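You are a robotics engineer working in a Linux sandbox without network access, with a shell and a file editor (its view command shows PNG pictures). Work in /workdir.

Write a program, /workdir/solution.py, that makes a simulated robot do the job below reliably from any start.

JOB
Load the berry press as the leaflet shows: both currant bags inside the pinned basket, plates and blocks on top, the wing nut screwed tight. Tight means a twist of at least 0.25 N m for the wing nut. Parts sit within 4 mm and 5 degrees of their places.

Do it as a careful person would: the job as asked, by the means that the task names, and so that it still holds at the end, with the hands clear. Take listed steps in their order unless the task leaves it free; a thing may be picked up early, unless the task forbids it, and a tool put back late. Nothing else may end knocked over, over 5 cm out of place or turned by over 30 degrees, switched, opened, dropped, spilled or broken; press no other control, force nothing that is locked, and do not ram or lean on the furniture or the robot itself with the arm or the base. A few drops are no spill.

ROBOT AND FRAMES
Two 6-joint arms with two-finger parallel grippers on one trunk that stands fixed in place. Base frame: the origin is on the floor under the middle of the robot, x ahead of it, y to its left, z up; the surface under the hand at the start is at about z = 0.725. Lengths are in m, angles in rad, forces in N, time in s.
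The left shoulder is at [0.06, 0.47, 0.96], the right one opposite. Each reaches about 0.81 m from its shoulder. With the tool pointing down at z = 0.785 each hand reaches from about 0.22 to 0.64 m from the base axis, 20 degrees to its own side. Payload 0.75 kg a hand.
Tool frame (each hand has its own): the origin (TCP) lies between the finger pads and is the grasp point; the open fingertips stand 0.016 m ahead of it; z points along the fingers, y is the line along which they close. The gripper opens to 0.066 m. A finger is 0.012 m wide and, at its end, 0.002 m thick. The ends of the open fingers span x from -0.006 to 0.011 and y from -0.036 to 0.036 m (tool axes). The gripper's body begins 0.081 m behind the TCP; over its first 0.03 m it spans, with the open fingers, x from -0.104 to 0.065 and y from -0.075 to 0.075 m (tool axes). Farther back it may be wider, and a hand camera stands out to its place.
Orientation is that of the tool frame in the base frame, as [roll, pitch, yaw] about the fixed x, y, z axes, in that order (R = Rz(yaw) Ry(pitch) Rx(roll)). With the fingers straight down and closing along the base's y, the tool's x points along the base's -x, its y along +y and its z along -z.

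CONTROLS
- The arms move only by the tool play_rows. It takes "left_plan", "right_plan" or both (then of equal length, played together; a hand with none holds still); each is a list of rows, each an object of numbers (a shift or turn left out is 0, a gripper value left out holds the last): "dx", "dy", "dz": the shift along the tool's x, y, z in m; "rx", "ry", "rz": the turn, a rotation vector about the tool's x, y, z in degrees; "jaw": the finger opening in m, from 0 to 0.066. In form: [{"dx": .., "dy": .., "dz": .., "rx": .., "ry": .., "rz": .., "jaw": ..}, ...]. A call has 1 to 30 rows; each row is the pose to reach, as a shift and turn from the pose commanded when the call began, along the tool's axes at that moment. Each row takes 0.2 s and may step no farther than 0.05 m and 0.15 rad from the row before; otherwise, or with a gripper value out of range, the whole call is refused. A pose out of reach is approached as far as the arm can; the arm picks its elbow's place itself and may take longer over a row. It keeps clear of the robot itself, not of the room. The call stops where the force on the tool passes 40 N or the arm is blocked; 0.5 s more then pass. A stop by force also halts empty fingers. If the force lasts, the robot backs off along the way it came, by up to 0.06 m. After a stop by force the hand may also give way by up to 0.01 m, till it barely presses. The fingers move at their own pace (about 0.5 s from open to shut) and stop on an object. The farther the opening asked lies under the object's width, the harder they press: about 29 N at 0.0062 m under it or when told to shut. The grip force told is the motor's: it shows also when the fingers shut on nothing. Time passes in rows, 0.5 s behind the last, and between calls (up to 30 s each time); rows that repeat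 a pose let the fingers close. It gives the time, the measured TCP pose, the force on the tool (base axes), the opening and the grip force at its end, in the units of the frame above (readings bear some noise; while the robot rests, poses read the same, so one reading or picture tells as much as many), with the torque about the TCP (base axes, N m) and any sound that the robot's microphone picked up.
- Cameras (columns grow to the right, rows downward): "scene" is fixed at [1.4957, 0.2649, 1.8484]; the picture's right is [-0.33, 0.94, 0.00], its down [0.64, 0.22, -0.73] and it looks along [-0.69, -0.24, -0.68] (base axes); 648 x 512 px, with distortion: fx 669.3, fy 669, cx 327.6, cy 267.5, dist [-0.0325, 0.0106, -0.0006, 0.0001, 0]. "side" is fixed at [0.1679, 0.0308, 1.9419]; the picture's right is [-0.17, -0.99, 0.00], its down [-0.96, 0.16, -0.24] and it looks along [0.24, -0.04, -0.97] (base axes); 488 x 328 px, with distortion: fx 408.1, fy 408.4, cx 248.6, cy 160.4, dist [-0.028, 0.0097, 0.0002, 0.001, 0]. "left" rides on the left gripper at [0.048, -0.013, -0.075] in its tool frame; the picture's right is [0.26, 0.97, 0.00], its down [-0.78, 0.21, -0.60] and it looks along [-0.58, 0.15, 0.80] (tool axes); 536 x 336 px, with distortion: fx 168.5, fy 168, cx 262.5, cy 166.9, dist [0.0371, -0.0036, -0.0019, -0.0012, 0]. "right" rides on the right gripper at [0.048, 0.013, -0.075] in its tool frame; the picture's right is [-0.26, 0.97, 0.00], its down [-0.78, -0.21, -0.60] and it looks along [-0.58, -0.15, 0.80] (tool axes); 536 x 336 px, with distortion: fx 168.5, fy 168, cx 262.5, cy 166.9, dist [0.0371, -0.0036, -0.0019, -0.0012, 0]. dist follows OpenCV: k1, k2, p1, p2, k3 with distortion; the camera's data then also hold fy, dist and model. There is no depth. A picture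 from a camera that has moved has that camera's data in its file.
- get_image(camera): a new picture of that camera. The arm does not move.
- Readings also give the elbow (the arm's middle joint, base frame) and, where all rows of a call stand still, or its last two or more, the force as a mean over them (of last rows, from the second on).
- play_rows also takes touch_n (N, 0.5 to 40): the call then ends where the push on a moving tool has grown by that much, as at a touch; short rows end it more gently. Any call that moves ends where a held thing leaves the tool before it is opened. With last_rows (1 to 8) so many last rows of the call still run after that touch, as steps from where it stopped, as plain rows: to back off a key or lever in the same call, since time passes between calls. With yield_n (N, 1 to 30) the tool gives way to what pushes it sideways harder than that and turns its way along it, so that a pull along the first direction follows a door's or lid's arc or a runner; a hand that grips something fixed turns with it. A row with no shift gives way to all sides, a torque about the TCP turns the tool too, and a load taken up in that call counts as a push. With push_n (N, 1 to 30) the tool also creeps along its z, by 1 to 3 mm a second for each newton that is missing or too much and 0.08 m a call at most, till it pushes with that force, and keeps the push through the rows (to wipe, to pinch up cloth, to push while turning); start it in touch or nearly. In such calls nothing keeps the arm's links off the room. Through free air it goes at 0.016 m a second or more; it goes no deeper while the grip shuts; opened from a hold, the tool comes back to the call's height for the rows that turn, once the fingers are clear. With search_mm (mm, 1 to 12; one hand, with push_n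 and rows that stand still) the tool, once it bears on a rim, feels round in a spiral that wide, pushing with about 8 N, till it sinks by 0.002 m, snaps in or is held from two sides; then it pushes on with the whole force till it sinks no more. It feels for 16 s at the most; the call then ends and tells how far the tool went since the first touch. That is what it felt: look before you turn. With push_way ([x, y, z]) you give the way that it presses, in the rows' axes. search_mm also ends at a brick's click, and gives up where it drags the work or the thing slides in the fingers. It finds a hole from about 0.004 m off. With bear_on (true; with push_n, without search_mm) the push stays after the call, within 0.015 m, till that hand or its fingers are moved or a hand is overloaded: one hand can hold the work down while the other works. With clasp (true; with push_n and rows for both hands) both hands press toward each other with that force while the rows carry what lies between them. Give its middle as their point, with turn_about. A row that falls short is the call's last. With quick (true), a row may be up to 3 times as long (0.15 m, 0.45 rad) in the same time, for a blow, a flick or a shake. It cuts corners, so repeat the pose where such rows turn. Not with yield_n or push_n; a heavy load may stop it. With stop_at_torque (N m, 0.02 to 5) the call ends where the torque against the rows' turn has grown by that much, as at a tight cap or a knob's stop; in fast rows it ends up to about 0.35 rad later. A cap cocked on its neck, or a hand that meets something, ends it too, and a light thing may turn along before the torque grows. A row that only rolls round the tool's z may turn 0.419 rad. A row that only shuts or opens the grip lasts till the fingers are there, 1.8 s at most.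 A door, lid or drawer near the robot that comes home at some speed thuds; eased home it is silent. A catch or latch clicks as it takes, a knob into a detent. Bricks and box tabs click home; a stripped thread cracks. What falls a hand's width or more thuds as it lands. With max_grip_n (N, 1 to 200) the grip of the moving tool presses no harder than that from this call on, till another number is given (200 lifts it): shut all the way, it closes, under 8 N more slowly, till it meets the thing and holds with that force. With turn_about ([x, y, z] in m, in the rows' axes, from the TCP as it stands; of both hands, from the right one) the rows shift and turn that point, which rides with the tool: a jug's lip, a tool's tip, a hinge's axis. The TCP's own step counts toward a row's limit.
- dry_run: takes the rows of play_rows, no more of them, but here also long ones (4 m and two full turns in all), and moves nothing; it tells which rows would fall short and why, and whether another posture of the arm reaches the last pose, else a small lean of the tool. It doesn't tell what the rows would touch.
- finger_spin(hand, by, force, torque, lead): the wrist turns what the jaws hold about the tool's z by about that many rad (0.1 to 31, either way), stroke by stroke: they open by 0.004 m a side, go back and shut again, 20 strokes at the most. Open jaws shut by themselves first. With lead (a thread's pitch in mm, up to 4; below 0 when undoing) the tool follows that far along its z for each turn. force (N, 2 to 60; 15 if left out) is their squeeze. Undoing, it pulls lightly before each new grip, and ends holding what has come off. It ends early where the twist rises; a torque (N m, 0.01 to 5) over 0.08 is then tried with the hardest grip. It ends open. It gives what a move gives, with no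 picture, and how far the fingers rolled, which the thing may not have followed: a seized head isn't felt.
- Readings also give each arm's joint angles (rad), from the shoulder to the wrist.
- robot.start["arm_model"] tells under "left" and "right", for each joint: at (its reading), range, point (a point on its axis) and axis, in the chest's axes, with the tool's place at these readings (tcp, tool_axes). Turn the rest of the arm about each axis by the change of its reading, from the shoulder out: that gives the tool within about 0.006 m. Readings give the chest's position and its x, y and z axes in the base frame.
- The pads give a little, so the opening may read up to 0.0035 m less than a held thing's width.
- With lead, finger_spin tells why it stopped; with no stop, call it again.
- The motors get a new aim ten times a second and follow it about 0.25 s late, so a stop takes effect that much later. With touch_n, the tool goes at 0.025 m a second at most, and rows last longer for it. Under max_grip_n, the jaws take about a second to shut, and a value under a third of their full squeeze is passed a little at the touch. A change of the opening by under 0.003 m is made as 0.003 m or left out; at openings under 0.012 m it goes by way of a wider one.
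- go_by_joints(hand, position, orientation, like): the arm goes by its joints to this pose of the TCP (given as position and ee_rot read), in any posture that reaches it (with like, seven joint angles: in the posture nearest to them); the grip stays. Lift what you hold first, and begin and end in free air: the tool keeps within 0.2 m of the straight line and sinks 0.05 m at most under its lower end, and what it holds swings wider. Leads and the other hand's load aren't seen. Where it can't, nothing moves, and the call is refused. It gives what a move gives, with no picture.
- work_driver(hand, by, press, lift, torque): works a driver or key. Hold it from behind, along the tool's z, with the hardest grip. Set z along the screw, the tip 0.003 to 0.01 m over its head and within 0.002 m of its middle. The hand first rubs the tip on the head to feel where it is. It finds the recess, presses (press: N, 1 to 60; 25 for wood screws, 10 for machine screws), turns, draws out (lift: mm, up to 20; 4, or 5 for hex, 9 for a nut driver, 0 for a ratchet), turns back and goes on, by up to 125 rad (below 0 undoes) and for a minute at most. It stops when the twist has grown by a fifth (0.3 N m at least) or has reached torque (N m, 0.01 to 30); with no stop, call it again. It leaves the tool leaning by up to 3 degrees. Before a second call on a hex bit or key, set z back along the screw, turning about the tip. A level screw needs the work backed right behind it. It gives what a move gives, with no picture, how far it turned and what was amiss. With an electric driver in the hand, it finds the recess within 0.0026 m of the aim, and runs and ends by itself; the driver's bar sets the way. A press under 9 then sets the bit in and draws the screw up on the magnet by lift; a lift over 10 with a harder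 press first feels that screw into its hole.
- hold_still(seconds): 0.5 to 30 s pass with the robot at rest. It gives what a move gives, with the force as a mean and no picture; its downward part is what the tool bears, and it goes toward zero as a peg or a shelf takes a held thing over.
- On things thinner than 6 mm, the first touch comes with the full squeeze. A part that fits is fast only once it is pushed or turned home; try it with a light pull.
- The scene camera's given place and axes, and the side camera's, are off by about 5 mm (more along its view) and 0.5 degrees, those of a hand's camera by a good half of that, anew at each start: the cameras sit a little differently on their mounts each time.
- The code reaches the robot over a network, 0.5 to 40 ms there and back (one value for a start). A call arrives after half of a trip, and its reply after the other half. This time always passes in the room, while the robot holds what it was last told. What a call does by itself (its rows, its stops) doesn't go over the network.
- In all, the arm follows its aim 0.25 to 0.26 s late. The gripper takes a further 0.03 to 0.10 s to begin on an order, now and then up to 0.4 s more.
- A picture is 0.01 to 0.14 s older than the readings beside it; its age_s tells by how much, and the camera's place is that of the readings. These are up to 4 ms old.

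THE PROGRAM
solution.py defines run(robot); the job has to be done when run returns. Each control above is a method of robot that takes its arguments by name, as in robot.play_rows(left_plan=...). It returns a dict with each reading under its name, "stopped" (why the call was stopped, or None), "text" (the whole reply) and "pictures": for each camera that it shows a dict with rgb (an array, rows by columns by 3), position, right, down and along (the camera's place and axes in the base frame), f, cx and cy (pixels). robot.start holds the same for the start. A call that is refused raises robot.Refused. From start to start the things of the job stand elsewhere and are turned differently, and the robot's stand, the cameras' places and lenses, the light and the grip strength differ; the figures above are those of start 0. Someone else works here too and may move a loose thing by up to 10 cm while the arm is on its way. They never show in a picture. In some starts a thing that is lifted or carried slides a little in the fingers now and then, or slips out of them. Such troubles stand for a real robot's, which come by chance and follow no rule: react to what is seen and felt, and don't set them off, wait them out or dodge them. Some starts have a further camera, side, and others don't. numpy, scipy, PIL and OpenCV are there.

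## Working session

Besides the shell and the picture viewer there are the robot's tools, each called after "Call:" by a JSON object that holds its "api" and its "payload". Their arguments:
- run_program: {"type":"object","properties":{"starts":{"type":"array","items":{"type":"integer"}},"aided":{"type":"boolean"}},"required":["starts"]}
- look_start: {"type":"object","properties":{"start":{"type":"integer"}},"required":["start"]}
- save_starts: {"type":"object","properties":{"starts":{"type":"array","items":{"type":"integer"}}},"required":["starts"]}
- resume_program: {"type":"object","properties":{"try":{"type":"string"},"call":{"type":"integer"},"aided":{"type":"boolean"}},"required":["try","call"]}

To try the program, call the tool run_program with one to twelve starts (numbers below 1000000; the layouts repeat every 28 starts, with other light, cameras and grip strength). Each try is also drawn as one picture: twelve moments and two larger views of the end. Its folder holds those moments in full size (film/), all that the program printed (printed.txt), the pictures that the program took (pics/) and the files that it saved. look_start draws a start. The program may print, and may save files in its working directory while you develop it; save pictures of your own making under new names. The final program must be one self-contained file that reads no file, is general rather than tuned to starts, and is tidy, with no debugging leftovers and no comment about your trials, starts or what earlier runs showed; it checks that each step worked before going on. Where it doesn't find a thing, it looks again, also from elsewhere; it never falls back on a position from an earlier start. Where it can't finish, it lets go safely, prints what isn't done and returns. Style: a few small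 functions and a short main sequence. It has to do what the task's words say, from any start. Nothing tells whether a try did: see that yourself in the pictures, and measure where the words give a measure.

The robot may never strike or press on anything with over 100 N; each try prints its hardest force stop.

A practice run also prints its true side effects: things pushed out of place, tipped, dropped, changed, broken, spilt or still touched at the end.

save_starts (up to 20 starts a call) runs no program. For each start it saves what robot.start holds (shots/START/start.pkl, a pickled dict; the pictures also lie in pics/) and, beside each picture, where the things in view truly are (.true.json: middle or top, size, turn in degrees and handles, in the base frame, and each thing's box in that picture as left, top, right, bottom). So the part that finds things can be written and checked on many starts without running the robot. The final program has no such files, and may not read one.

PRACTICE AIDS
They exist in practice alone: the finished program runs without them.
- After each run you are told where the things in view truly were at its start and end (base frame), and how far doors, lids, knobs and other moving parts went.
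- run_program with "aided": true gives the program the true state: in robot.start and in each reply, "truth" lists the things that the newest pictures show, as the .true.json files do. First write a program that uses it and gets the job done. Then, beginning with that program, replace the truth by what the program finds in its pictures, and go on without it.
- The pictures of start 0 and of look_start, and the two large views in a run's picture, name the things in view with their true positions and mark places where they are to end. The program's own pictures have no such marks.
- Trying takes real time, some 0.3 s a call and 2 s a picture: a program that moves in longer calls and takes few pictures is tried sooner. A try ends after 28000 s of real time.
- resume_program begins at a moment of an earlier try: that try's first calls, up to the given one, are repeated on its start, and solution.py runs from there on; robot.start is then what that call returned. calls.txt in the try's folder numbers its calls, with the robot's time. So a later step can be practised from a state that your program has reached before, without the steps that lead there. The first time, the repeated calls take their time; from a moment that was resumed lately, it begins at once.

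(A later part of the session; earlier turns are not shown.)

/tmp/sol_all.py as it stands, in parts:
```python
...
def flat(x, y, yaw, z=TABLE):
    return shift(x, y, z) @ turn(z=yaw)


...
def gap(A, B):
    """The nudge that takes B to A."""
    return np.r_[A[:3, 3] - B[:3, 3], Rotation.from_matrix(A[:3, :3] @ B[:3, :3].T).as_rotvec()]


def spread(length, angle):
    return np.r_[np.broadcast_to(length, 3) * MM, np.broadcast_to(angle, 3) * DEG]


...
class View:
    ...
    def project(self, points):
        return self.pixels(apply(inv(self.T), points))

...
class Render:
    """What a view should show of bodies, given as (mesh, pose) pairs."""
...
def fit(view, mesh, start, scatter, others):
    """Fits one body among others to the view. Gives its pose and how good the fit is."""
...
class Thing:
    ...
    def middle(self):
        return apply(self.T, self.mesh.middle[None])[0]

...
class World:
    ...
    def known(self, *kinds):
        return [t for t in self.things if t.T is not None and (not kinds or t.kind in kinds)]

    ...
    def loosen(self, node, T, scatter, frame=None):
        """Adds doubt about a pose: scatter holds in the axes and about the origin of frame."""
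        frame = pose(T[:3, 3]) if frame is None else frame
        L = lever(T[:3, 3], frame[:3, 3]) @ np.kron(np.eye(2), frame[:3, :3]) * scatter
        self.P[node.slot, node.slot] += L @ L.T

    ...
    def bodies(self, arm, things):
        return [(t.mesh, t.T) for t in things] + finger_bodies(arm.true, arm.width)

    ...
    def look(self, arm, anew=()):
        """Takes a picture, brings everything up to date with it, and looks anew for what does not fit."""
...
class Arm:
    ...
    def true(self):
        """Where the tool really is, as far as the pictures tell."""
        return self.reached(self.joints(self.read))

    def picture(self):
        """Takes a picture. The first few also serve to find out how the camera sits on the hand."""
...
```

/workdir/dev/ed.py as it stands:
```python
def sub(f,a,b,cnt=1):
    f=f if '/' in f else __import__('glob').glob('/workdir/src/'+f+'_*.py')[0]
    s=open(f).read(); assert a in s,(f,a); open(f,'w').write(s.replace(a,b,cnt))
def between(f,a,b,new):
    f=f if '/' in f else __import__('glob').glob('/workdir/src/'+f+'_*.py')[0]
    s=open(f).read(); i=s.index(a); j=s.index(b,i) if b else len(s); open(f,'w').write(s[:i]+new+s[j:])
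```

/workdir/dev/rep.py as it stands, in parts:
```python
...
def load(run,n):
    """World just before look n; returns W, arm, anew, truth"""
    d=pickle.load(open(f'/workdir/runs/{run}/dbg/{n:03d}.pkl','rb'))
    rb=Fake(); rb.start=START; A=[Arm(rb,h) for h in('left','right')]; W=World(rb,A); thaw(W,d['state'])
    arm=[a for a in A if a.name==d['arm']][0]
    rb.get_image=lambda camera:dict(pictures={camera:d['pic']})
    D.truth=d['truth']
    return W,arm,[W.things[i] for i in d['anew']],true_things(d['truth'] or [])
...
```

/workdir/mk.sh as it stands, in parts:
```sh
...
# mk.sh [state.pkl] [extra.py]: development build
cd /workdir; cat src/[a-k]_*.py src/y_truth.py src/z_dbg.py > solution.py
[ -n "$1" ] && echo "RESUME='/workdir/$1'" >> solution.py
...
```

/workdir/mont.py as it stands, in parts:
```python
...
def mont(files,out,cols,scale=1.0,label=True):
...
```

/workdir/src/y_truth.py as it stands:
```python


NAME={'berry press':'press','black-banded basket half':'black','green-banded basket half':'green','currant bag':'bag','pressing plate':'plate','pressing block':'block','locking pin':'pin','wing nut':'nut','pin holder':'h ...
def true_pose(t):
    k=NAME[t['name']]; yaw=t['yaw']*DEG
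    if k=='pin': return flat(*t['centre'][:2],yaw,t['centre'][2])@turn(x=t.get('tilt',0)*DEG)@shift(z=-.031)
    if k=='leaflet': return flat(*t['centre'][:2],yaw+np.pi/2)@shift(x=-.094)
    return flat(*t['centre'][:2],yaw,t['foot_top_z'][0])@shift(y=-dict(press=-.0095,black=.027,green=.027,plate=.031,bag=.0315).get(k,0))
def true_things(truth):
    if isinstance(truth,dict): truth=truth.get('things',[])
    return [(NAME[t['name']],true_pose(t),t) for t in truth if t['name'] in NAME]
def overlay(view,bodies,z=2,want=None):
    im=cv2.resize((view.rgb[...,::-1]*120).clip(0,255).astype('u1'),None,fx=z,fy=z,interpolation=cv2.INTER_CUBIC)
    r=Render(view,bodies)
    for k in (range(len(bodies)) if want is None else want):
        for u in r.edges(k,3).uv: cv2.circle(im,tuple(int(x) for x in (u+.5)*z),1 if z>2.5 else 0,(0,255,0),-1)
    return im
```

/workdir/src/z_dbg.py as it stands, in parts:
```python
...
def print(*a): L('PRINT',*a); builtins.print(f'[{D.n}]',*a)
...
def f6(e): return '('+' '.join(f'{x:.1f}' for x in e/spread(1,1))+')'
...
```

```bash
cd /workdir; cut -c1-230 runs/019_start21/log.txt | sed 's/hand ([^)]*)//; s/pre:[0-9.]* //; s/bag:[0-9.]* //g; s/bla:.*\(.nut\)/\1/' | head -100
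```

```text
333 c769 4s r [ 530 -693  263] w46.5 
334 c774 8s r [ 562 -576  221] w0.0 
stroke 0 [-0.19  0.32  0.06 -0.03  2.14 -0.84] [([0.397, -0.037, 0.812], -88.0, 0), ([0.251, -0.197, 0.737], 145.0, 0), ([0.444, -0.366, 0.737], -180.0, 0), ([0.407, -0.036, 0.913], -47.0, 0)]
30 lag -217.4 [-0.24, 0.02, 0.03] [-1.5, 0.0, -3.6] z 391.2 w 0.0
335 c776 10s r [  55 -337  391] w0.0 
[([0.397, -0.037, 0.812], -88.0, 0), ([0.251, -0.197, 0.737], 145.0, 0), ([0.444, -0.366, 0.737], -180.0, 0), ([0.407, -0.036, 0.913], -47.0, 0)]
>> let_go c777 
336 c780 12s r [ 129 -296  496] w22.0 
[([0.397, -0.037, 0.812], -88.0, 0), ([0.251, -0.197, 0.737], 145.0, 0), ([0.444, -0.366, 0.737], -180.0, 0), ([0.407, -0.036, 0.913], -47.0, 0)]
337 c784 16s r [ 250 -412  435] w47.0 gre:0.36
338 c788 18s r [ 322 -404  389] w0.0 
stroke 1 [ 0.12  1.84  1.68  0.14  1.44 -2.88] [([0.397, -0.037, 0.812], -88.0, 0), ([0.251, -0.197, 0.737], 145.0, 0), ([0.444, -0.366, 0.737], -180.0, 0), ([0.407, -0.036, 0.913], -47.0, 0)]
30 lag 20.7 [0.2, -0.18, 0.03] [1.8, 1.7, -6.2] z 514.8 w 0.0
60 lag 8.3 [-0.2, 0.2, 0.0] [-3.1, -2.6, -7.6] z 529.9 w 0.0
90 lag 11.3 [0.1, -0.27, 0.04] [-4.5, -2.9, -9.6] z 539.0 w 0.0
339 c792 21s r [ 301 -329  539] w0.0 
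[([0.397, -0.037, 0.812], -88.0, 0), ([0.251, -0.197, 0.737], 145.0, 0), ([0.444, -0.366, 0.737], -180.0, 0), ([0.407, -0.036, 0.913], -47.0, 0)]
120 lag 19.6 [0.06, -0.09, 0.12] [-4.4, -2.8, -9.1] z 539.1 w 0.0
150 lag 26.6 [-0.02, -0.23, 0.08] [-6.7, 0.5, -11.5] z 533.3 w 0.0
180 lag 31.9 [-0.07, -0.22, 0.08] [-9.2, 3.0, -13.5] z 524.0 w 0.0
340 c796 24s r [ 398 -583  524] w0.0 
[([0.397, -0.037, 0.812], -88.0, 0), ([0.251, -0.197, 0.737], 145.0, 0), ([0.444, -0.366, 0.737], -180.0, 0), ([0.407, -0.036, 0.913], -47.0, 0)]
210 lag 42.8 [-0.58, -1.0, 0.32] [-13.6, 4.1, -18.6] z 518.7 w 0.0
341 c798 25s r [ 403 -638  519] w0.0 
[([0.397, -0.037, 0.812], -88.0, 0), ([0.251, -0.197, 0.737], 145.0, 0), ([0.444, -0.366, 0.737], -180.0, 0), ([0.407, -0.036, 0.913], -47.0, 0)]
240 lag 66.1 [-0.46, -0.85, 0.29] [-7.8, 2.0, -11.0] z 518.2 w 0.0
270 lag 93.4 [-0.3, -0.42, 0.09] [-4.6, 2.0, -5.8] z 515.5 w 0.0
342 c801 26s r [ 402 -643  515] w0.0 
[([0.397, -0.037, 0.812], -88.0, 0), ([0.251, -0.197, 0.737], 145.0, 0), ([0.444, -0.366, 0.737], -180.0, 0), ([0.407, -0.036, 0.913], -47.0, 0)]
300 lag 118.1 [-0.12, -0.17, 0.01] [-10.9, 6.4, -13.3] z 505.2 w 0.0
330 lag 159.3 [-0.37, -0.44, 0.09] [-3.9, 2.7, -5.3] z 505.2 w 0.0
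360 lag -141.3 [-0.35, -0.41, 0.11] [3.2, -1.9, 3.9] z 501.9 w 0.0
343 c805 28s r [ 369 -701  502] w0.0 
[([0.397, -0.037, 0.812], -88.0, 0), ([0.251, -0.197, 0.737], 145.0, 0), ([0.444, -0.366, 0.737], -180.0, 0), ([0.407, -0.036, 0.913], -47.0, 0)]
390 lag -91.6 [-0.53, -0.7, 0.2] [-4.6, 2.8, -7.7] z 501.5 w 0.0
420 lag -62.8 [-0.39, -0.56, 0.2] [4.2, -3.8, 4.4] z 500.9 w 0.0
450 lag -69.8 [-0.04, 0.07, 0.0] [9.8, -7.1, 9.9] z 470.8 w 0.0
344 c809 30s r [ 298 -700  471] w0.0 
[([0.397, -0.037, 0.812], -88.0, 0), ([0.251, -0.197, 0.737], 145.0, 0), ([0.444, -0.366, 0.737], -180.0, 0), ([0.407, -0.036, 0.913], -47.0, 0)]
480 lag -79.4 [0.13, 0.22, 0.01] [7.1, -5.9, 7.3] z 454.4 w 0.0
510 lag -89.2 [-0.25, -0.12, -0.06] [5.0, -4.6, 5.5] z 443.2 w 0.0
540 lag -89.4 [-0.19, -0.09, -0.06] [4.3, -2.8, 3.6] z 433.6 w 0.0
345 c813 32s r [ 158 -495  434] w0.0 
[([0.397, -0.037, 0.812], -88.0, 0), ([0.251, -0.197, 0.737], 145.0, 0), ([0.444, -0.366, 0.737], -180.0, 0), ([0.407, -0.036, 0.913], -47.0, 0)]
570 lag -70.7 [-0.19, -0.11, -0.08] [3.1, -4.0, 4.7] z 432.6 w 0.0
600 lag -48.3 [-0.11, -0.05, -0.05] [1.7, -3.5, 4.6] z 430.4 w 0.0
630 lag -21.9 [-0.17, -0.04, -0.06] [3.9, -3.7, 4.8] z 427.9 w 0.0
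346 c817 34s r [ 154 -485  428] w0.0 
[([0.397, -0.037, 0.812], -88.0, 0), ([0.251, -0.197, 0.737], 145.0, 0), ([0.444, -0.366, 0.737], -180.0, 0), ([0.407, -0.036, 0.913], -47.0, 0)]
660 lag -5.1 [-0.17, -0.11, -0.14] [2.5, -0.8, -4.5] z 414.2 w 0.0
690 lag -42.1 [-0.04, 0.18, 0.12] [0.7, -0.4, -4.1] z 417.7 w 0.0
347 c820 36s r [ 133 -374  419] w0.0 
[([0.397, -0.037, 0.812], -88.0, 0), ([0.251, -0.197, 0.737], 145.0, 0), ([0.444, -0.366, 0.737], -180.0, 0), ([0.407, -0.036, 0.913], -47.0, 0)]
>> let_go c821 
348 c824 37s r [ 134 -374  421] w22.0 
[([0.397, -0.037, 0.812], -88.0, 0), ([0.251, -0.197, 0.737], 145.0, 0), ([0.444, -0.366, 0.737], -180.0, 0), ([0.407, -0.036, 0.913], -47.0, 0)]
349 c829 43s r [ 247 -343  142] w47.0 
350 c832 44s r [ 200 -312  130] w0.0 
stroke 2 [ 0.37  1.4   2.33  0.58  0.99 -2.73] [([0.397, -0.037, 0.812], -88.0, 0), ([0.251, -0.197, 0.737], 145.0, 0), ([0.444, -0.366, 0.737], -180.0, 0), ([0.407, -0.036, 0.913], -47.0, 0)]
30 lag 22.5 [0.0, 0.18, 0.16] [4.6, 1.6, 1.2] z 133.5 w 0.0
60 lag 31.6 [0.03, 0.17, 0.18] [-4.4, -5.6, 2.9] z 124.4 w 0.0
90 lag 70.9 [0.03, 0.23, 0.09] [-5.2, -6.8, 2.8] z 113.0 w 0.0
351 c836 47s r [ 331 -154  113] w0.0 
[([0.397, -0.037, 0.812], -88.0, 0), ([0.251, -0.197, 0.737], 145.0, 0), ([0.444, -0.366, 0.737], -180.0, 0), ([0.407, -0.036, 0.913], -47.0, 0)]
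120 lag 46.6 [-0.06, 0.13, -0.03] [-5.7, -5.1, 2.6] z 98.1 w 0.0
150 lag 18.1 [0.22, -0.11, 0.1] [-8.2, -6.0, 1.6] z 88.1 w 0.0
180 lag 13.7 [0.2, -0.08, 0.12] [-10.1, -5.6, 2.5] z 82.0 w 0.0
352 c840 49s r [ 584 -321   82] w0.0 
[([0.397, -0.037, 0.812], -88.0, 0), ([0.251, -0.197, 0.737], 145.0, 0), ([0.444, -0.366, 0.737], -180.0, 0), ([0.407, -0.036, 0.913], -47.0, 0)]
210 lag 16.0 [0.11, -0.21, 0.15] [-1.7, -0.5, -3.0] z 104.2 w 0.0
240 lag 17.6 [0.1, -0.17, 0.16] [11.4, 2.1, -4.9] z 103.7 w 0.0
270 lag 19.8 [0.1, -0.18, 0.18] [11.0, -0.8, -4.4] z 108.5 w 0.0
353 c844 51s r [ 435 -570  109] w0.0 
[([0.397, -0.037, 0.812], -88.0, 0), ([0.251, -0.197, 0.737], 145.0, 0), ([0.444, -0.366, 0.737], -180.0, 0), ([0.407, -0.036, 0.913], -47.0, 0)]
300 lag 21.3 [0.03, -0.21, 0.12] [9.3, -0.6, -4.4] z 114.4 w 0.0
330 lag 24.8 [-0.01, -0.24, 0.07] [8.2, -0.9, -4.7] z 126.6 w 0.0
354 c847 53s r [ 234 -501  127] w0.0 
[([0.397, -0.037, 0.812], -88.0, 0), ([0.251, -0.197, 0.737], 145.0, 0), ([0.444, -0.366, 0.737], -180.0, 0), ([0.407, -0.036, 0.913], -47.0, 0)]
>> let_go c848 
355 c851 55s r [ 286 -534  171] w22.0 
[([0.397, -0.037, 0.812], -88.0, 0), ([0.251, -0.197, 0.737], 145.0, 0), ([0.444, -0.366, 0.737], -180.0, 0), ([0.407, -0.036, 0.913], -47.0, 0)]
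END 59s
```

```bash
cd /workdir; cat > /tmp/e.py <<'E'
from ed import *
sub('src/y_truth.py',"""    return flat(*t['centre'][:2],yaw,t['foot_top_z'][0])@""","""    return flat(*t['centre'][:2],yaw,t['centre'][2]-t['size'][2]/2)@""")
E
./py /tmp/e.py; cat >> dev/rep.py <<'E'
def chain(run,n0,n1,each):
    """replays looks n0..n1 with the present code; load is set as in the recorded states"""
    W,arm,anew,TT=load(run,n0)
    for n in range(n0,n1+1):
        W2,a2,anew,TT=load(run,n); arm=[a for a in W.arms if a.name==a2.name][0]
        arm.read,arm.width,arm.robot=a2.read,a2.width,a2.robot
        if a2.load and not arm.load:
            arm.load=W.things[W2.things.index(a2.load)]; each('grip',W,arm,a2,TT)
        if not a2.load and arm.load: W.loosen(arm.load,arm.load.T,spread(1.5,2)); arm.load=None
        v=W.look(arm,[W.things[W2.things.index(t)] for t in anew]); each(n,W,arm,v,TT)
def truth_of(t,TT):
    c=[(T,tt) for k,T,tt in TT if k==t.kind]
    return min(c,key=lambda T:norm((T[0]-t.T)[:3,3])) if c else (None,None)
E
cat > /tmp/t.py <<'E'
from rep import *
def go(run,n0,n1,ref):
  hand=None
  for n in range(n0,n1+1):
    W,arm,anew,TT=load(run,n); t=arm.load
    v=W.look(arm,anew)
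    if hand is None: hand=arm.in_hand
    others=W.bodies(arm,[o for o in W.known() if o is not t]); T0=arm.true@hand
    s0=fit(v,t.mesh,T0,spread(.05,.05),others)[1]; s1=fit(v,t.mesh,T0,spread(.5,.5),others)[1]
    T2,s2=fit(v,t.mesh,T0,spread(3,5),others)
    Q,tt=truth_of(t,TT); R=W.known(ref)[0]; P=truth_of(R,TT)[0]
    e=lambda T:f6(gap(inv(R.T)@T,inv(P)@Q)) if P is not None and Q is not None else ''
    print(n,'%.2f %.2f %.2f'%(s0,s1,s2),'wide',f6(gap(inv(arm.true)@T2,hand)),'tilt',tt and tt['tilt'],'err frozen',e(T0),'old',e(t.T))
go('017_start21',126,143,'black'); go('017_start21',288,295,'black'); go('016_start21',54,64,'press'); go('016_start21',40,49,'press'); go('017_start21',114,121,'black')
E
./py /tmp/t.py
```

```text
126 0.40 0.40 0.40 wide (-0.1 0.1 -0.3 -0.7 0.1 0.0) tilt 1 err frozen (-1.5 -0.0 0.8 -0.2 0.4 -0.8) old (-1.5 -0.0 0.8 -0.2 0.4 -0.8)
127 0.34 0.35 0.40 wide (2.5 0.9 -3.6 -2.1 -0.9 -0.6) tilt 1 err frozen (1.3 1.7 1.6 -0.2 -0.0 -0.4) old (3.3 1.3 2.9 -1.0 -0.1 -0.1)
128 0.32 0.37 0.47 wide (2.2 0.7 -2.7 -1.3 -1.3 -0.5) tilt 2 err frozen (1.1 1.5 1.0 -0.2 -1.0 0.0) old (3.5 1.1 2.8 -1.1 -1.2 0.3)
129 0.31 0.32 0.44 wide (3.5 -0.3 -2.0 2.5 0.2 -0.7) tilt 0 err frozen (1.0 1.6 0.5 0.9 -0.2 -0.1) old (4.1 1.1 2.6 -0.1 -0.6 0.4)
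130 0.31 0.32 0.46 wide (3.5 0.1 -3.0 0.8 0.5 -0.7) tilt 0 err frozen (-0.1 1.5 0.2 1.2 0.2 -0.4) old (3.5 0.8 2.5 0.3 -0.3 0.3)
131 0.32 0.34 0.41 wide (2.5 0.8 -2.0 -0.6 -1.7 -0.6) tilt 0 err frozen (0.3 1.2 0.6 0.8 0.4 0.3) old (4.0 0.4 3.1 -0.4 0.1 1.1)
132 0.30 0.29 0.40 wide (3.1 0.9 -3.9 -1.6 -0.2 -0.7) tilt 1 err frozen (-0.2 1.9 0.5 1.3 0.6 0.4) old (3.7 0.9 3.1 0.0 0.3 1.3)
133 0.33 0.34 0.41 wide (2.8 1.3 -3.9 -2.4 -0.7 -0.7) tilt 1 err frozen (0.4 1.9 0.3 1.6 0.2 -0.1) old (4.3 0.7 3.2 0.0 0.2 0.9)
134 0.34 0.37 0.40 wide (1.4 0.3 -2.6 0.7 -2.9 -0.2) tilt 3 err frozen (-0.2 2.1 -0.2 1.9 0.4 0.1) old (3.0 0.8 3.2 0.2 1.3 1.1)
135 0.25 0.28 0.42 wide (1.3 0.6 -3.1 0.4 -3.3 -0.0) tilt 2 err frozen (1.0 1.2 -0.9 1.7 -1.1 -0.2) old (3.8 -0.4 3.1 -0.5 0.7 0.9)
136 0.27 0.28 0.43 wide (1.5 0.3 -3.5 -0.3 -2.9 -0.4) tilt 2 err frozen (1.1 1.5 -0.4 2.1 -1.9 0.0) old (3.8 -0.0 4.0 -0.4 0.4 1.2)
137 0.26 0.29 0.43 wide (1.6 -0.1 -3.0 0.7 -2.6 -0.2) tilt 2 err frozen (1.4 1.8 -1.0 2.5 -2.5 0.1) old (4.0 0.3 3.5 -0.2 0.1 1.2)
138 0.30 0.31 0.45 wide (1.6 0.2 -3.5 -0.2 -2.5 -0.4) tilt 2 err frozen (1.9 1.4 -1.0 2.7 -2.8 0.7) old (4.5 -0.0 3.5 0.2 -0.3 1.8)
139 0.26 0.29 0.43 wide (1.3 0.5 -3.7 -0.5 -3.1 -0.2) tilt 2 err frozen (1.1 1.6 -1.1 2.7 -2.3 0.2) old (3.6 0.1 3.6 -0.0 0.5 1.3)
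140 0.27 0.30 0.42 wide (1.0 0.5 -3.5 -1.1 -3.6 -0.2) tilt 2 err frozen (1.6 1.1 -2.3 3.0 -2.6 0.2) old (3.9 -0.5 2.4 0.2 0.4 1.3)
141 0.28 0.29 0.42 wide (-1.1 -1.0 -3.0 2.8 -6.9 0.0) tilt 7 err frozen (2.2 2.4 -3.5 3.7 -2.7 0.7) old (3.5 1.0 1.6 0.8 1.5 1.9)
142 0.22 0.29 0.44 wide (-1.8 0.4 -4.4 -1.2 -8.4 -0.2) tilt 6 err frozen (2.6 1.6 -3.4 3.3 -4.3 0.7) old (2.7 0.3 2.3 0.5 1.8 2.0)
143 0.25 0.34 0.42 wide (-1.5 -0.7 -3.0 2.5 -7.5 0.2) tilt 4 err frozen (3.6 1.5 -3.5 3.0 -6.4 0.6) old (3.1 0.4 2.4 0.4 0.6 1.6)
288 0.57 0.57 0.57 wide (-0.2 -0.1 0.4 0.2 0.1 -0.1) tilt 1 err frozen (0.3 -2.0 1.2 0.2 -3.1 178.9) old (0.3 -2.0 1.2 0.2 -3.1 178.9)
289 0.32 0.36 0.37 wide (2.1 2.4 -2.7 -4.9 1.7 1.5) tilt 0 err frozen (-1.0 3.3 -0.7 -0.8 -0.3 179.6) old (-1.3 2.1 -0.6 -0.2 0.3 179.8)
290 0.26 0.29 0.41 wide (2.0 0.5 -0.4 0.0 -1.4 0.5) tilt 1 err frozen (-0.8 3.2 -0.8 -1.7 -1.3 179.6) old (-1.4 0.9 -0.4 -1.0 -0.4 179.5)
291 0.26 0.31 0.45 wide (2.3 0.9 -2.4 0.2 1.1 0.7) tilt 1 err frozen (-0.4 3.6 -0.9 -1.3 -1.3 180.0) old (-1.3 1.0 0.0 -0.2 -0.1 179.7)
292 0.28 0.28 0.38 wide (2.2 1.9 -1.6 -0.6 -0.1 2.7) tilt 1 err frozen (-0.7 3.6 -0.5 -2.0 -1.8 179.7) old (-1.7 0.8 0.5 -0.9 -0.4 179.4)
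293 0.28 0.29 0.37 wide (1.8 2.2 -1.4 -0.5 -0.1 3.1) tilt 1 err frozen (-0.1 3.2 -0.6 -2.5 -1.5 179.7) old (-1.1 0.4 0.5 -1.3 -0.2 179.4)
294 0.27 0.27 0.41 wide (2.7 1.7 -2.1 -0.3 0.2 2.1) tilt 1 err frozen (-0.6 2.7 -0.1 -2.2 -1.7 180.0) old (-1.7 -0.4 1.1 -0.8 -0.1 179.6)
295 0.35 0.39 0.44 wide (-0.1 1.0 0.9 -0.9 0.4 2.1) tilt 1 err frozen (-0.8 3.3 -0.0 -1.5 -2.9 179.2) old (-2.1 -0.2 1.4 0.3 -0.5 178.8)
54 0.61 0.62 0.61 wide (0.1 0.2 -0.1 -0.3 0.2 0.0) tilt 1 err frozen (-0.8 3.3 -0.7 0.3 0.9 -0.2) old (-0.8 3.3 -0.7 0.3 0.9 -0.2)
55 0.54 0.55 0.54 wide (0.2 -0.0 -0.0 -0.2 0.2 0.1) tilt 1 err frozen (1.6 -1.7 -1.3 -0.6 0.1 -1.0) old (1.7 -1.7 -1.3 -0.6 -0.0 -1.1)
56 0.52 0.53 0.54 wide (0.3 0.4 0.1 -0.3 0.2 -0.1) tilt 1 err frozen (-0.5 -1.8 -0.8 -0.5 1.0 -1.0) old (-0.3 -2.0 -0.8 -0.7 0.8 -1.0)
57 0.50 0.54 0.54 wide (0.8 0.6 -0.1 -0.4 0.4 -0.3) tilt 1 err frozen (-0.3 -2.4 -1.0 -0.6 0.9 -0.7) old (0.4 -2.6 -0.9 -0.8 0.5 -0.7)
58 0.50 0.53 0.54 wide (0.7 0.5 -0.2 -0.4 0.4 -0.2) tilt 1 err frozen (-0.7 -1.8 -1.4 -0.5 1.0 -1.0) old (0.0 -2.1 -1.2 -0.7 0.6 -0.9)
59 0.51 0.53 0.54 wide (0.7 0.6 -0.2 -0.5 0.4 -0.2) tilt 0 err frozen (0.4 -1.5 -2.0 0.1 0.5 -0.3) old (1.1 -1.8 -1.7 -0.1 0.0 -0.2)
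60 0.49 0.53 0.53 wide (0.8 0.4 -0.0 -0.4 0.5 -0.2) tilt 0 err frozen (-0.5 -1.4 -1.7 0.1 0.4 -0.2) old (0.2 -1.7 -1.4 -0.1 -0.0 -0.1)
61 0.50 0.53 0.53 wide (0.7 0.6 -0.2 -0.4 0.3 -0.3) tilt 0 err frozen (-0.1 -1.1 -2.3 0.2 0.5 -0.3) old (0.7 -1.5 -1.9 -0.2 0.1 -0.2)
62 0.52 0.55 0.55 wide (0.5 0.6 -0.4 -0.5 0.2 -0.3) tilt 0 err frozen (-0.1 -1.3 -1.8 0.3 0.6 0.0) old (0.6 -1.8 -1.4 -0.1 0.1 0.1)
63 0.52 0.53 0.54 wide (0.5 0.6 -0.4 -0.4 0.2 -0.3) tilt 0 err frozen (0.4 -1.0 -2.1 0.4 0.5 -0.1) old (1.0 -1.6 -1.7 -0.0 0.1 -0.0)
64 0.48 0.52 0.54 wide (0.8 1.3 -0.4 -0.8 0.3 -0.4) tilt 0 err frozen (-0.2 -0.1 -2.7 0.4 0.3 0.0) old (0.5 -0.8 -2.2 -0.0 -0.1 0.1)
40 0.47 0.47 0.52 wide (0.1 0.1 -0.2 -0.0 -0.2 -0.3) tilt 0 err frozen (1.2 -2.1 0.3 -0.1 -0.5 -1.3) old (1.2 -2.1 0.3 -0.1 -0.5 -1.3)
41 0.45 0.46 0.46 wide (0.2 -0.2 -0.5 0.2 0.0 0.2) tilt 2 err frozen (-0.2 -1.2 0.9 -0.5 -0.6 -1.1) old (0.1 -1.0 1.1 -0.4 -0.7 -1.2)
42 0.40 0.42 0.43 wide (1.3 0.9 -2.0 0.7 0.3 1.8) tilt 2 err frozen (0.4 -0.1 0.3 -0.2 -0.6 -1.2) old (1.0 0.1 0.6 -0.1 -0.8 -1.4)
43 0.42 0.43 0.47 wide (0.1 -0.8 0.4 1.7 -1.0 1.1) tilt 2 err frozen (0.0 -0.3 -0.1 -0.4 0.1 -0.6) old (0.9 -0.2 0.1 -0.4 -0.2 -0.9)
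44 0.40 0.41 0.43 wide (1.1 0.2 -1.1 1.7 0.1 2.1) tilt 2 err frozen (-0.1 -0.1 0.2 -0.2 -0.1 -0.5) old (0.7 -0.0 0.5 -0.1 -0.4 -0.9)
45 0.44 0.46 0.49 wide (-0.0 -0.7 0.6 1.4 -1.4 0.6) tilt 2 err frozen (0.3 0.0 -0.4 -0.4 0.2 -0.5) old (1.1 0.2 -0.1 -0.3 -0.1 -0.9)
46 0.38 0.40 0.41 wide (1.0 0.8 -1.2 1.4 -1.0 2.3) tilt 2 err frozen (0.2 0.3 -0.5 0.1 0.2 -0.9) old (0.9 0.5 -0.2 0.2 -0.1 -1.4)
47 0.38 0.38 0.46 wide (0.9 0.5 -0.8 0.9 -0.9 1.8) tilt 2 err frozen (-0.1 -0.3 0.0 -0.1 0.1 -0.8) old (0.8 -0.3 0.3 -0.1 -0.2 -1.2)
48 0.35 0.37 0.38 wide (0.9 0.9 -1.2 0.3 -0.8 2.2) tilt 2 err frozen (-0.4 -0.1 0.1 0.0 0.2 -0.5) old (0.6 -0.1 0.4 0.0 -0.2 -0.9)
49 0.37 0.37 0.37 wide (1.4 2.2 -2.7 -0.5 -0.5 2.6) tilt 1 err frozen (-0.3 0.1 0.2 0.2 0.6 -0.6) old (0.5 0.3 0.5 0.3 0.4 -1.1)
114 0.46 0.48 0.50 wide (-1.0 0.2 1.7 0.9 -2.8 0.9) tilt 90 err frozen (0.7 1.6 -2.0 -1.1 -2.3 -1.6) old (0.7 1.6 -2.0 -1.1 -2.3 -1.6)
115 0.52 0.52 0.53 wide (1.3 -1.0 -1.7 1.1 0.9 -1.0) tilt 3 err frozen (1.5 4.4 0.4 1.8 -1.7 45.0) old (1.3 2.5 0.0 0.5 -1.4 45.0)
116 0.50 0.50 0.52 wide (1.3 -1.0 -1.8 1.0 0.9 -1.0) tilt 2 err frozen (1.1 4.6 1.2 2.5 -1.3 44.5) old (0.9 2.2 0.8 0.8 -1.0 44.4)
117 0.48 0.49 0.48 wide (0.5 -0.5 -0.7 0.7 -0.2 -0.1) tilt 1 err frozen (0.6 3.9 1.2 2.1 -0.8 44.6) old (0.4 1.2 0.9 0.2 -0.6 44.3)
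118 0.46 0.46 0.46 wide (0.0 -0.4 0.2 0.8 -1.2 -0.2) tilt 1 err frozen (0.7 4.6 1.7 2.3 -1.0 44.4) old (0.7 2.4 1.4 0.7 -1.0 43.9)
119 0.47 0.48 0.48 wide (-0.1 -0.3 0.4 0.8 -1.1 -0.1) tilt 1 err frozen (1.3 4.6 0.6 2.4 -1.1 44.7) old (1.4 2.6 0.3 1.0 -1.2 44.1)
120 0.45 0.46 0.46 wide (1.0 -1.3 -1.1 1.2 0.3 -1.8) tilt 1 err frozen (1.4 4.8 0.5 2.3 -0.5 44.6) old (1.3 2.3 0.1 0.4 -0.4 44.1)
121 0.43 0.43 0.48 wide (1.4 -0.8 -1.9 0.6 0.7 -1.4) tilt 1 err frozen (0.8 4.5 1.2 2.6 -1.3 44.6) old (0.6 1.7 0.7 0.6 -1.1 43.9)
```

```bash
cd /workdir; cat > /tmp/t.py <<'E'
from rep import *
ims=[]
def go(run,ns,z=3):
  hand=None
  for n in ns:
    W,arm,anew,TT=load(run,n); t=arm.load
    v=W.look(arm,anew)
    if hand is None: hand=arm.in_hand; u=v.project(t.middle[None])[0]
    t.T=arm.true@hand
    B=W.bodies(arm,W.known()); im=overlay(v,B,z,[W.known().index(t)]); x,y=(u*z).astype(int); y=max(y,220)
    ims.append(im[y-220:y+220,x-200:x+200])
go('017_start21',(288,289,291,294)); go('017_start21',(114,115,117,120)); go('017_start21',(308,309,312,316))
mont(ims,'v/a.png',4)
E
./py /tmp/t.py
```

```text
(no output)
```

View /workdir/v/a.png

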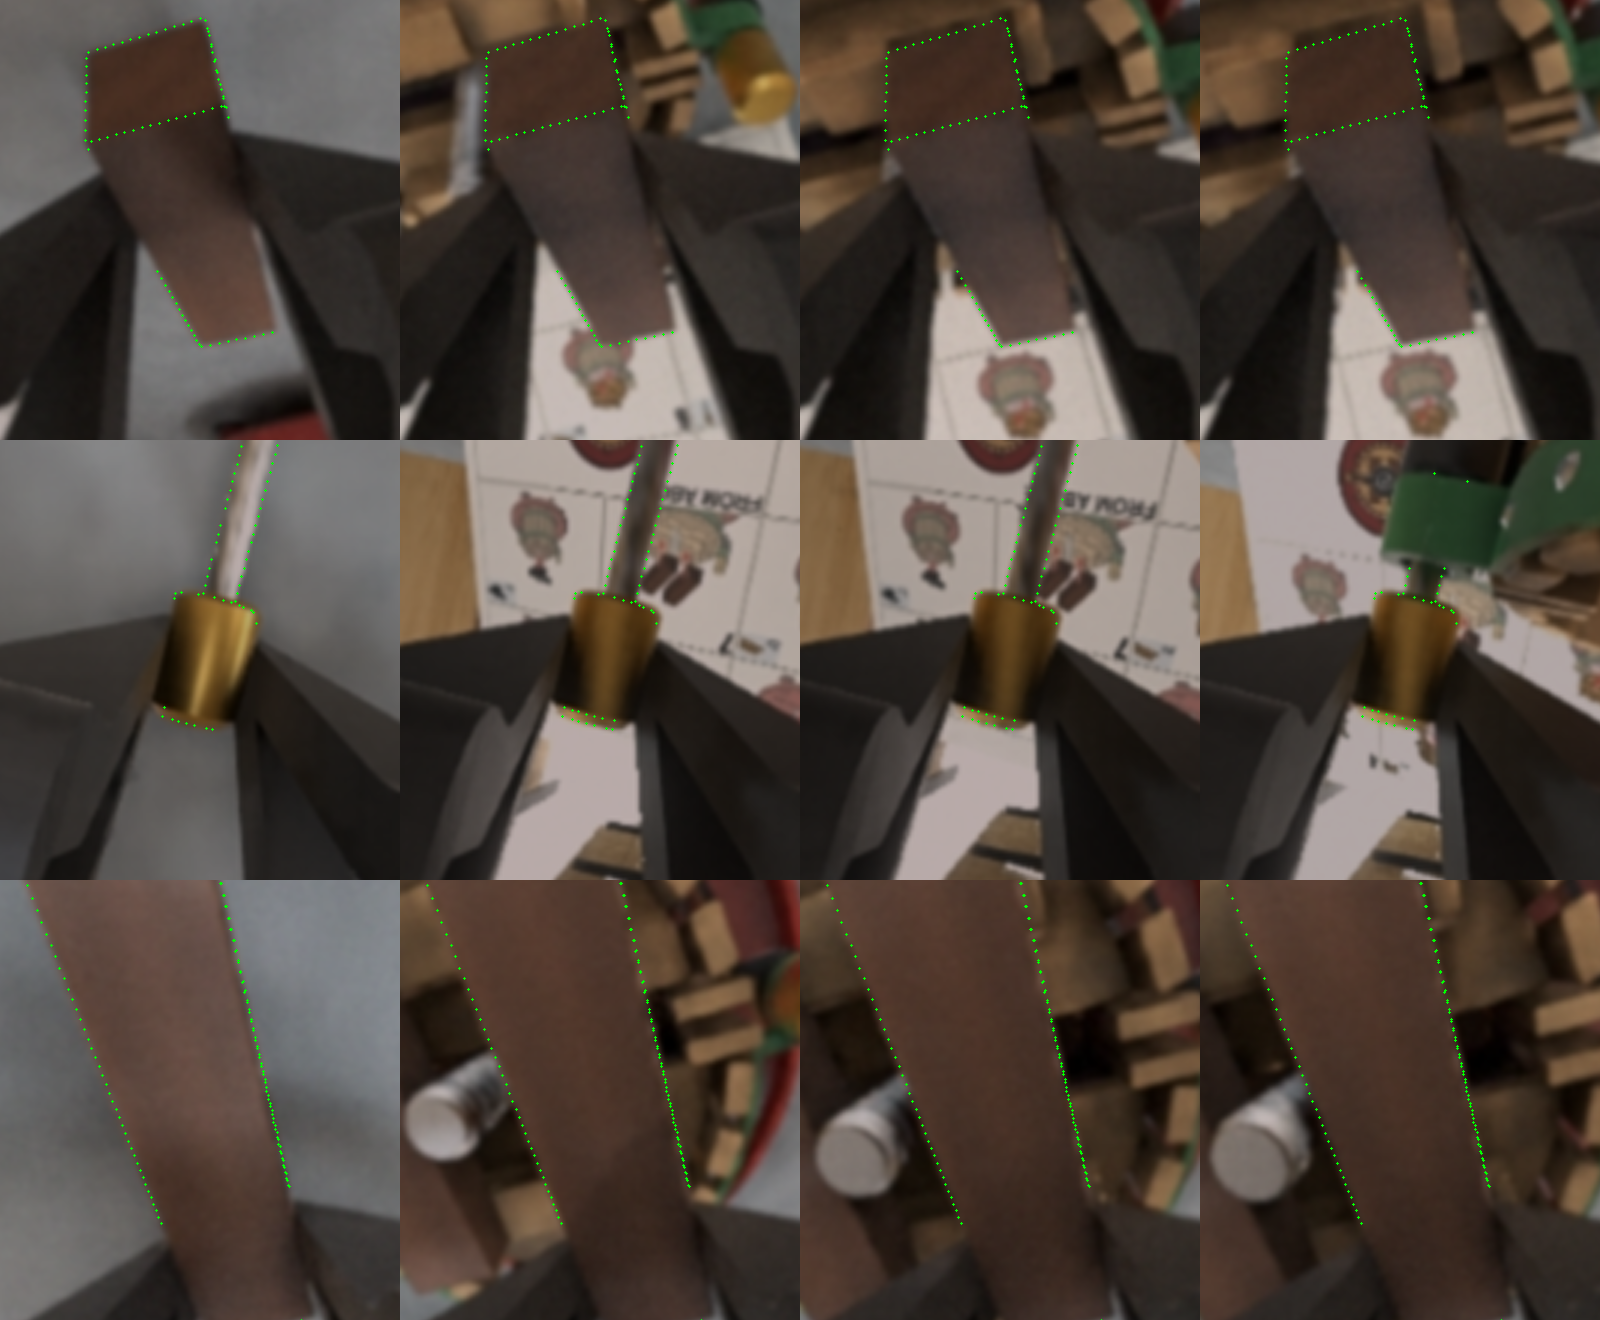

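```bash
cd /workdir; cat > /tmp/t.py <<'E'
from rep import *
import re
def relief(view):
    g=norm([cv2.Sobel(view.tint,-1,*d) for d in((1,0),(0,1))],axis=(0,3)); g=g/(g+.3)
    return g-cv2.GaussianBlur(g,(0,0),2.5)
def go(run):
  ns=[int(l[:3]) for l in open(f'runs/{run}/log.txt') if re.match(r' *\d+ c.*\*',l)]; last=-5; out=''
  for n in ns:
    W,arm,anew,TT=load(run,n); t=arm.load
    if n!=last+1:
        v=W.look(arm,anew); r=Render(v,W.bodies(arm,[t])); mask=cv2.dilate((r.body[r.face]==0).astype('u1'),np.ones((5,5)))*r.free
        ref=(relief(v)*mask).astype('f4'); print(out); out=f'{n} {t.kind}: '
    else:
        v=arm.picture(); k=20
        c=cv2.matchTemplate(np.pad(relief(v),k).astype('f4'),ref,cv2.TM_CCORR)/(ref**2).sum(); _,m,_,w=cv2.minMaxLoc(c)
        out+=f'{w[0]-k},{w[1]-k}:{c[k,k]:.2f}/{m:.2f}({truth_of(t,TT)[1]["tilt"]}) '
    last=n
  print(out)
go('016_start21'); go('017_start21')
E
./py /tmp/t.py
```

```text
20 bag: 0,0:0.61/0.61(0) 0,0:0.60/0.60(0) 0,0:0.54/0.54(0) 0,0:0.51/0.51(0) 0,0:0.50/0.50(0) 0,0:0.48/0.48(0) 0,0:0.45/0.45(0) 
32 bag: 0,0:0.64/0.64(2) 0,0:0.64/0.64(2) 0,0:0.65/0.65(2) 
40 bag: 0,0:0.62/0.62(0) 0,0:0.55/0.55(2) 0,0:0.53/0.53(2) 0,0:0.55/0.55(2) 0,0:0.53/0.53(2) 0,0:0.48/0.48(2) 0,0:0.50/0.50(2) 0,0:0.48/0.48(2) 0,0:0.47/0.47(1) 
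54 black: 0,0:0.79/0.79(1) 0,0:0.78/0.78(1) 1,-1:0.67/0.74(1) 1,-1:0.68/0.72(1) 1,-1:0.71/0.75(0) 1,-1:0.70/0.73(0) 1,-1:0.67/0.71(0) 1,-1:0.63/0.67(0) 1,-1:0.62/0.66(0) 1,-1:0.53/0.62(0) 
69 green: -1,0:0.62/0.63(1) -1,0:0.68/0.69(1) 0,1:0.67/0.69(1) -1,0:0.68/0.71(1) 0,1:0.68/0.69(1) 0,1:0.65/0.66(1) 0,0:0.67/0.67(0) -1,0:0.62/0.65(0) -1,0:0.58/0.71(1) -1,0:0.56/0.64(0) 
84 pin: -1,0:0.63/0.66(92) 0,0:0.61/0.61(95) 0,0:0.53/0.53(95) 
92 pin: -1,1:0.21/0.26(0) -1,0:0.19/0.26(0) -15,11:0.11/0.23(1) -1,0:0.14/0.19(1) -7,-18:0.14/0.23(1) -11,-3:0.10/0.22(1) -12,-3:0.10/0.21(1) -11,-3:0.15/0.23(1) 

106 pin: 0,-1:0.64/0.71(88) 0,-1:0.56/0.61(89) 0,-1:0.48/0.54(90) 
114 pin: 0,0:0.52/0.52(0) 0,0:0.49/0.49(2) 0,0:0.45/0.45(1) 0,0:0.42/0.42(1) 0,0:0.27/0.27(1) -19,-13:0.19/0.19(1) 0,0:0.20/0.20(1) 
126 plate: 0,0:0.59/0.59(0) 0,0:0.49/0.49(2) 0,0:0.56/0.56(0) 0,0:0.55/0.55(0) 0,0:0.60/0.60(0) 0,0:0.58/0.58(1) 0,0:0.59/0.59(1) 0,1:0.40/0.41(3) 0,0:0.43/0.43(2) 0,0:0.42/0.42(2) 1,0:0.41/0.42(2) 1,0:0.43/0.45(2) 1,0:0.40/0.41(2) 1,0:0.38/0.41(2) 1,8:0.26/0.33(7) 0,3:0.26/0.36(6) 1,3:0.23/0.34(4) 1,2:0.22/0.34(4) 1,8:0.25/0.30(3) 0,-6:0.17/0.31(3) 1,8:0.18/0.30(3) 1,9:0.32/0.33(4) 0,8:0.23/0.30(3) 1,7:0.21/0.32(3) 1,7:0.22/0.33(3) 1,9:0.28/0.31(3) 2,7:0.29/0.31(3) 1,8:0.28/0.31(3) 1,0:0.35/0.36(3) 1,9:0.29/0.29(4) 1,8:0.25/0.30(4) 1,7:0.23/0.30(4) 1,8:0.25/0.29(3) 1,8:0.25/0.30(3) 1,7:0.26/0.30(3) 1,10:0.21/0.29(3) 0,2:0.34/0.48(6) 1,2:0.32/0.44(3) 1,6:0.25/0.37(2) 
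169 plate: 0,0:0.46/0.46(3) 0,0:0.49/0.49(1) 0,0:0.47/0.47(1) 0,0:0.48/0.48(1) 0,-1:0.50/0.50(3) 0,-1:0.51/0.51(2) 0,0:0.58/0.58(2) 0,-1:0.56/0.56(1) 0,-1:0.55/0.55(1) 0,0:0.49/0.49(2) 0,-1:0.54/0.54(1) 0,-1:0.53/0.53(1) 0,0:0.50/0.50(1) 0,-1:0.48/0.49(1) 0,0:0.53/0.53(1) 0,0:0.54/0.54(1) 0,0:0.52/0.52(1) 0,0:0.46/0.46(3) 0,0:0.44/0.44(2) 0,0:0.52/0.52(2) 0,0:0.49/0.49(1) 0,0:0.50/0.50(1) 0,0:0.42/0.42(1) 0,0:0.49/0.49(1) 0,0:0.48/0.48(1) 0,-1:0.47/0.48(2) 0,0:0.43/0.43(2) 0,-1:0.41/0.45(2) 1,6:0.30/0.35(2) 0,-1:0.26/0.27(2) 0,0:0.65/0.65(1) 0,0:0.61/0.61(1) 0,0:0.58/0.58(1) 
206 plate: 1,3:0.51/0.59(0) 0,1:0.47/0.51(1) 0,1:0.49/0.54(1) 0,2:0.47/0.52(1) 0,1:0.50/0.56(1) 0,1:0.51/0.56(1) 0,1:0.48/0.52(1) 0,1:0.54/0.58(1) 0,2:0.43/0.50(1) 0,2:0.41/0.47(1) 
221 plate: 0,0:0.55/0.55(0) 0,0:0.54/0.54(1) 0,0:0.53/0.53(1) 0,0:0.55/0.55(1) 0,0:0.46/0.46(1) 0,0:0.52/0.52(1) 0,0:0.38/0.38(1) 0,0:0.59/0.59(0) 0,0:0.56/0.56(2) 0,0:0.56/0.56(2) 0,0:0.56/0.56(2) 0,0:0.48/0.48(2) 0,0:0.38/0.38(2) 0,0:0.40/0.40(2) 0,0:0.38/0.38(2) 0,0:0.39/0.39(2) 1,0:0.38/0.38(2) 0,0:0.59/0.59(0) 1,0:0.56/0.56(3) 0,0:0.52/0.52(2) 1,0:0.53/0.55(2) 0,0:0.55/0.55(3) 0,0:0.55/0.55(3) 1,0:0.55/0.56(3) 0,1:0.35/0.38(11) 1,6:0.27/0.31(10) 0,1:0.26/0.29(9) 1,8:0.24/0.28(9) 1,9:0.22/0.28(8) 1,1:0.22/0.27(8) 1,9:0.20/0.26(7) 1,1:0.21/0.27(6) 1,7:0.25/0.35(0) 0,8:0.31/0.33(6) 0,1:0.33/0.34(6) 0,1:0.32/0.36(4) 0,1:0.32/0.38(3) 1,1:0.27/0.34(3) 1,1:0.30/0.37(2) 1,1:0.31/0.41(2) 1,4:0.29/0.31(1) 1,4:0.27/0.32(1) 1,2:0.28/0.36(1) 1,2:0.27/0.33(1) 0,2:0.27/0.36(1) 1,2:0.25/0.34(0) 1,6:0.24/0.51(0) 1,6:0.25/0.49(2) 1,7:0.25/0.45(1) 
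274 plate: 0,0:0.62/0.62(0) 0,0:0.57/0.57(1) 0,0:0.63/0.63(0) 0,0:0.55/0.55(0) 0,0:0.62/0.62(0) 0,0:0.63/0.63(1) 0,0:0.44/0.44(0) -1,0:0.31/0.31(0) -1,1:0.23/0.26(0) 
288 block: 0,0:0.48/0.48(0) 0,0:0.43/0.43(1) 0,0:0.40/0.40(1) 0,0:0.47/0.47(1) 0,0:0.47/0.47(1) 0,0:0.45/0.45(1) 0,0:0.45/0.45(1) 
300 block: 0,0:0.72/0.72(16) 0,0:0.69/0.69(16) 0,0:0.65/0.65(16) 
308 block: 0,0:0.47/0.47(1) -1,0:0.48/0.48(3) 0,0:0.49/0.49(2) 0,0:0.48/0.48(2) 0,0:0.48/0.48(2) 0,0:0.49/0.49(2) 0,0:0.49/0.49(3) 0,0:0.50/0.50(2) 0,0:0.47/0.47(3) 0,0:0.46/0.46(3) 
323 nut: 0,0:0.73/0.73(1) 0,0:0.73/0.73(0) 0,0:0.75/0.75(1) 0,0:0.72/0.72(0) 0,0:0.74/0.74(0) 0,0:0.74/0.74(0) 0,0:0.74/0.74(0) 0,0:0.74/0.74(0) 
```

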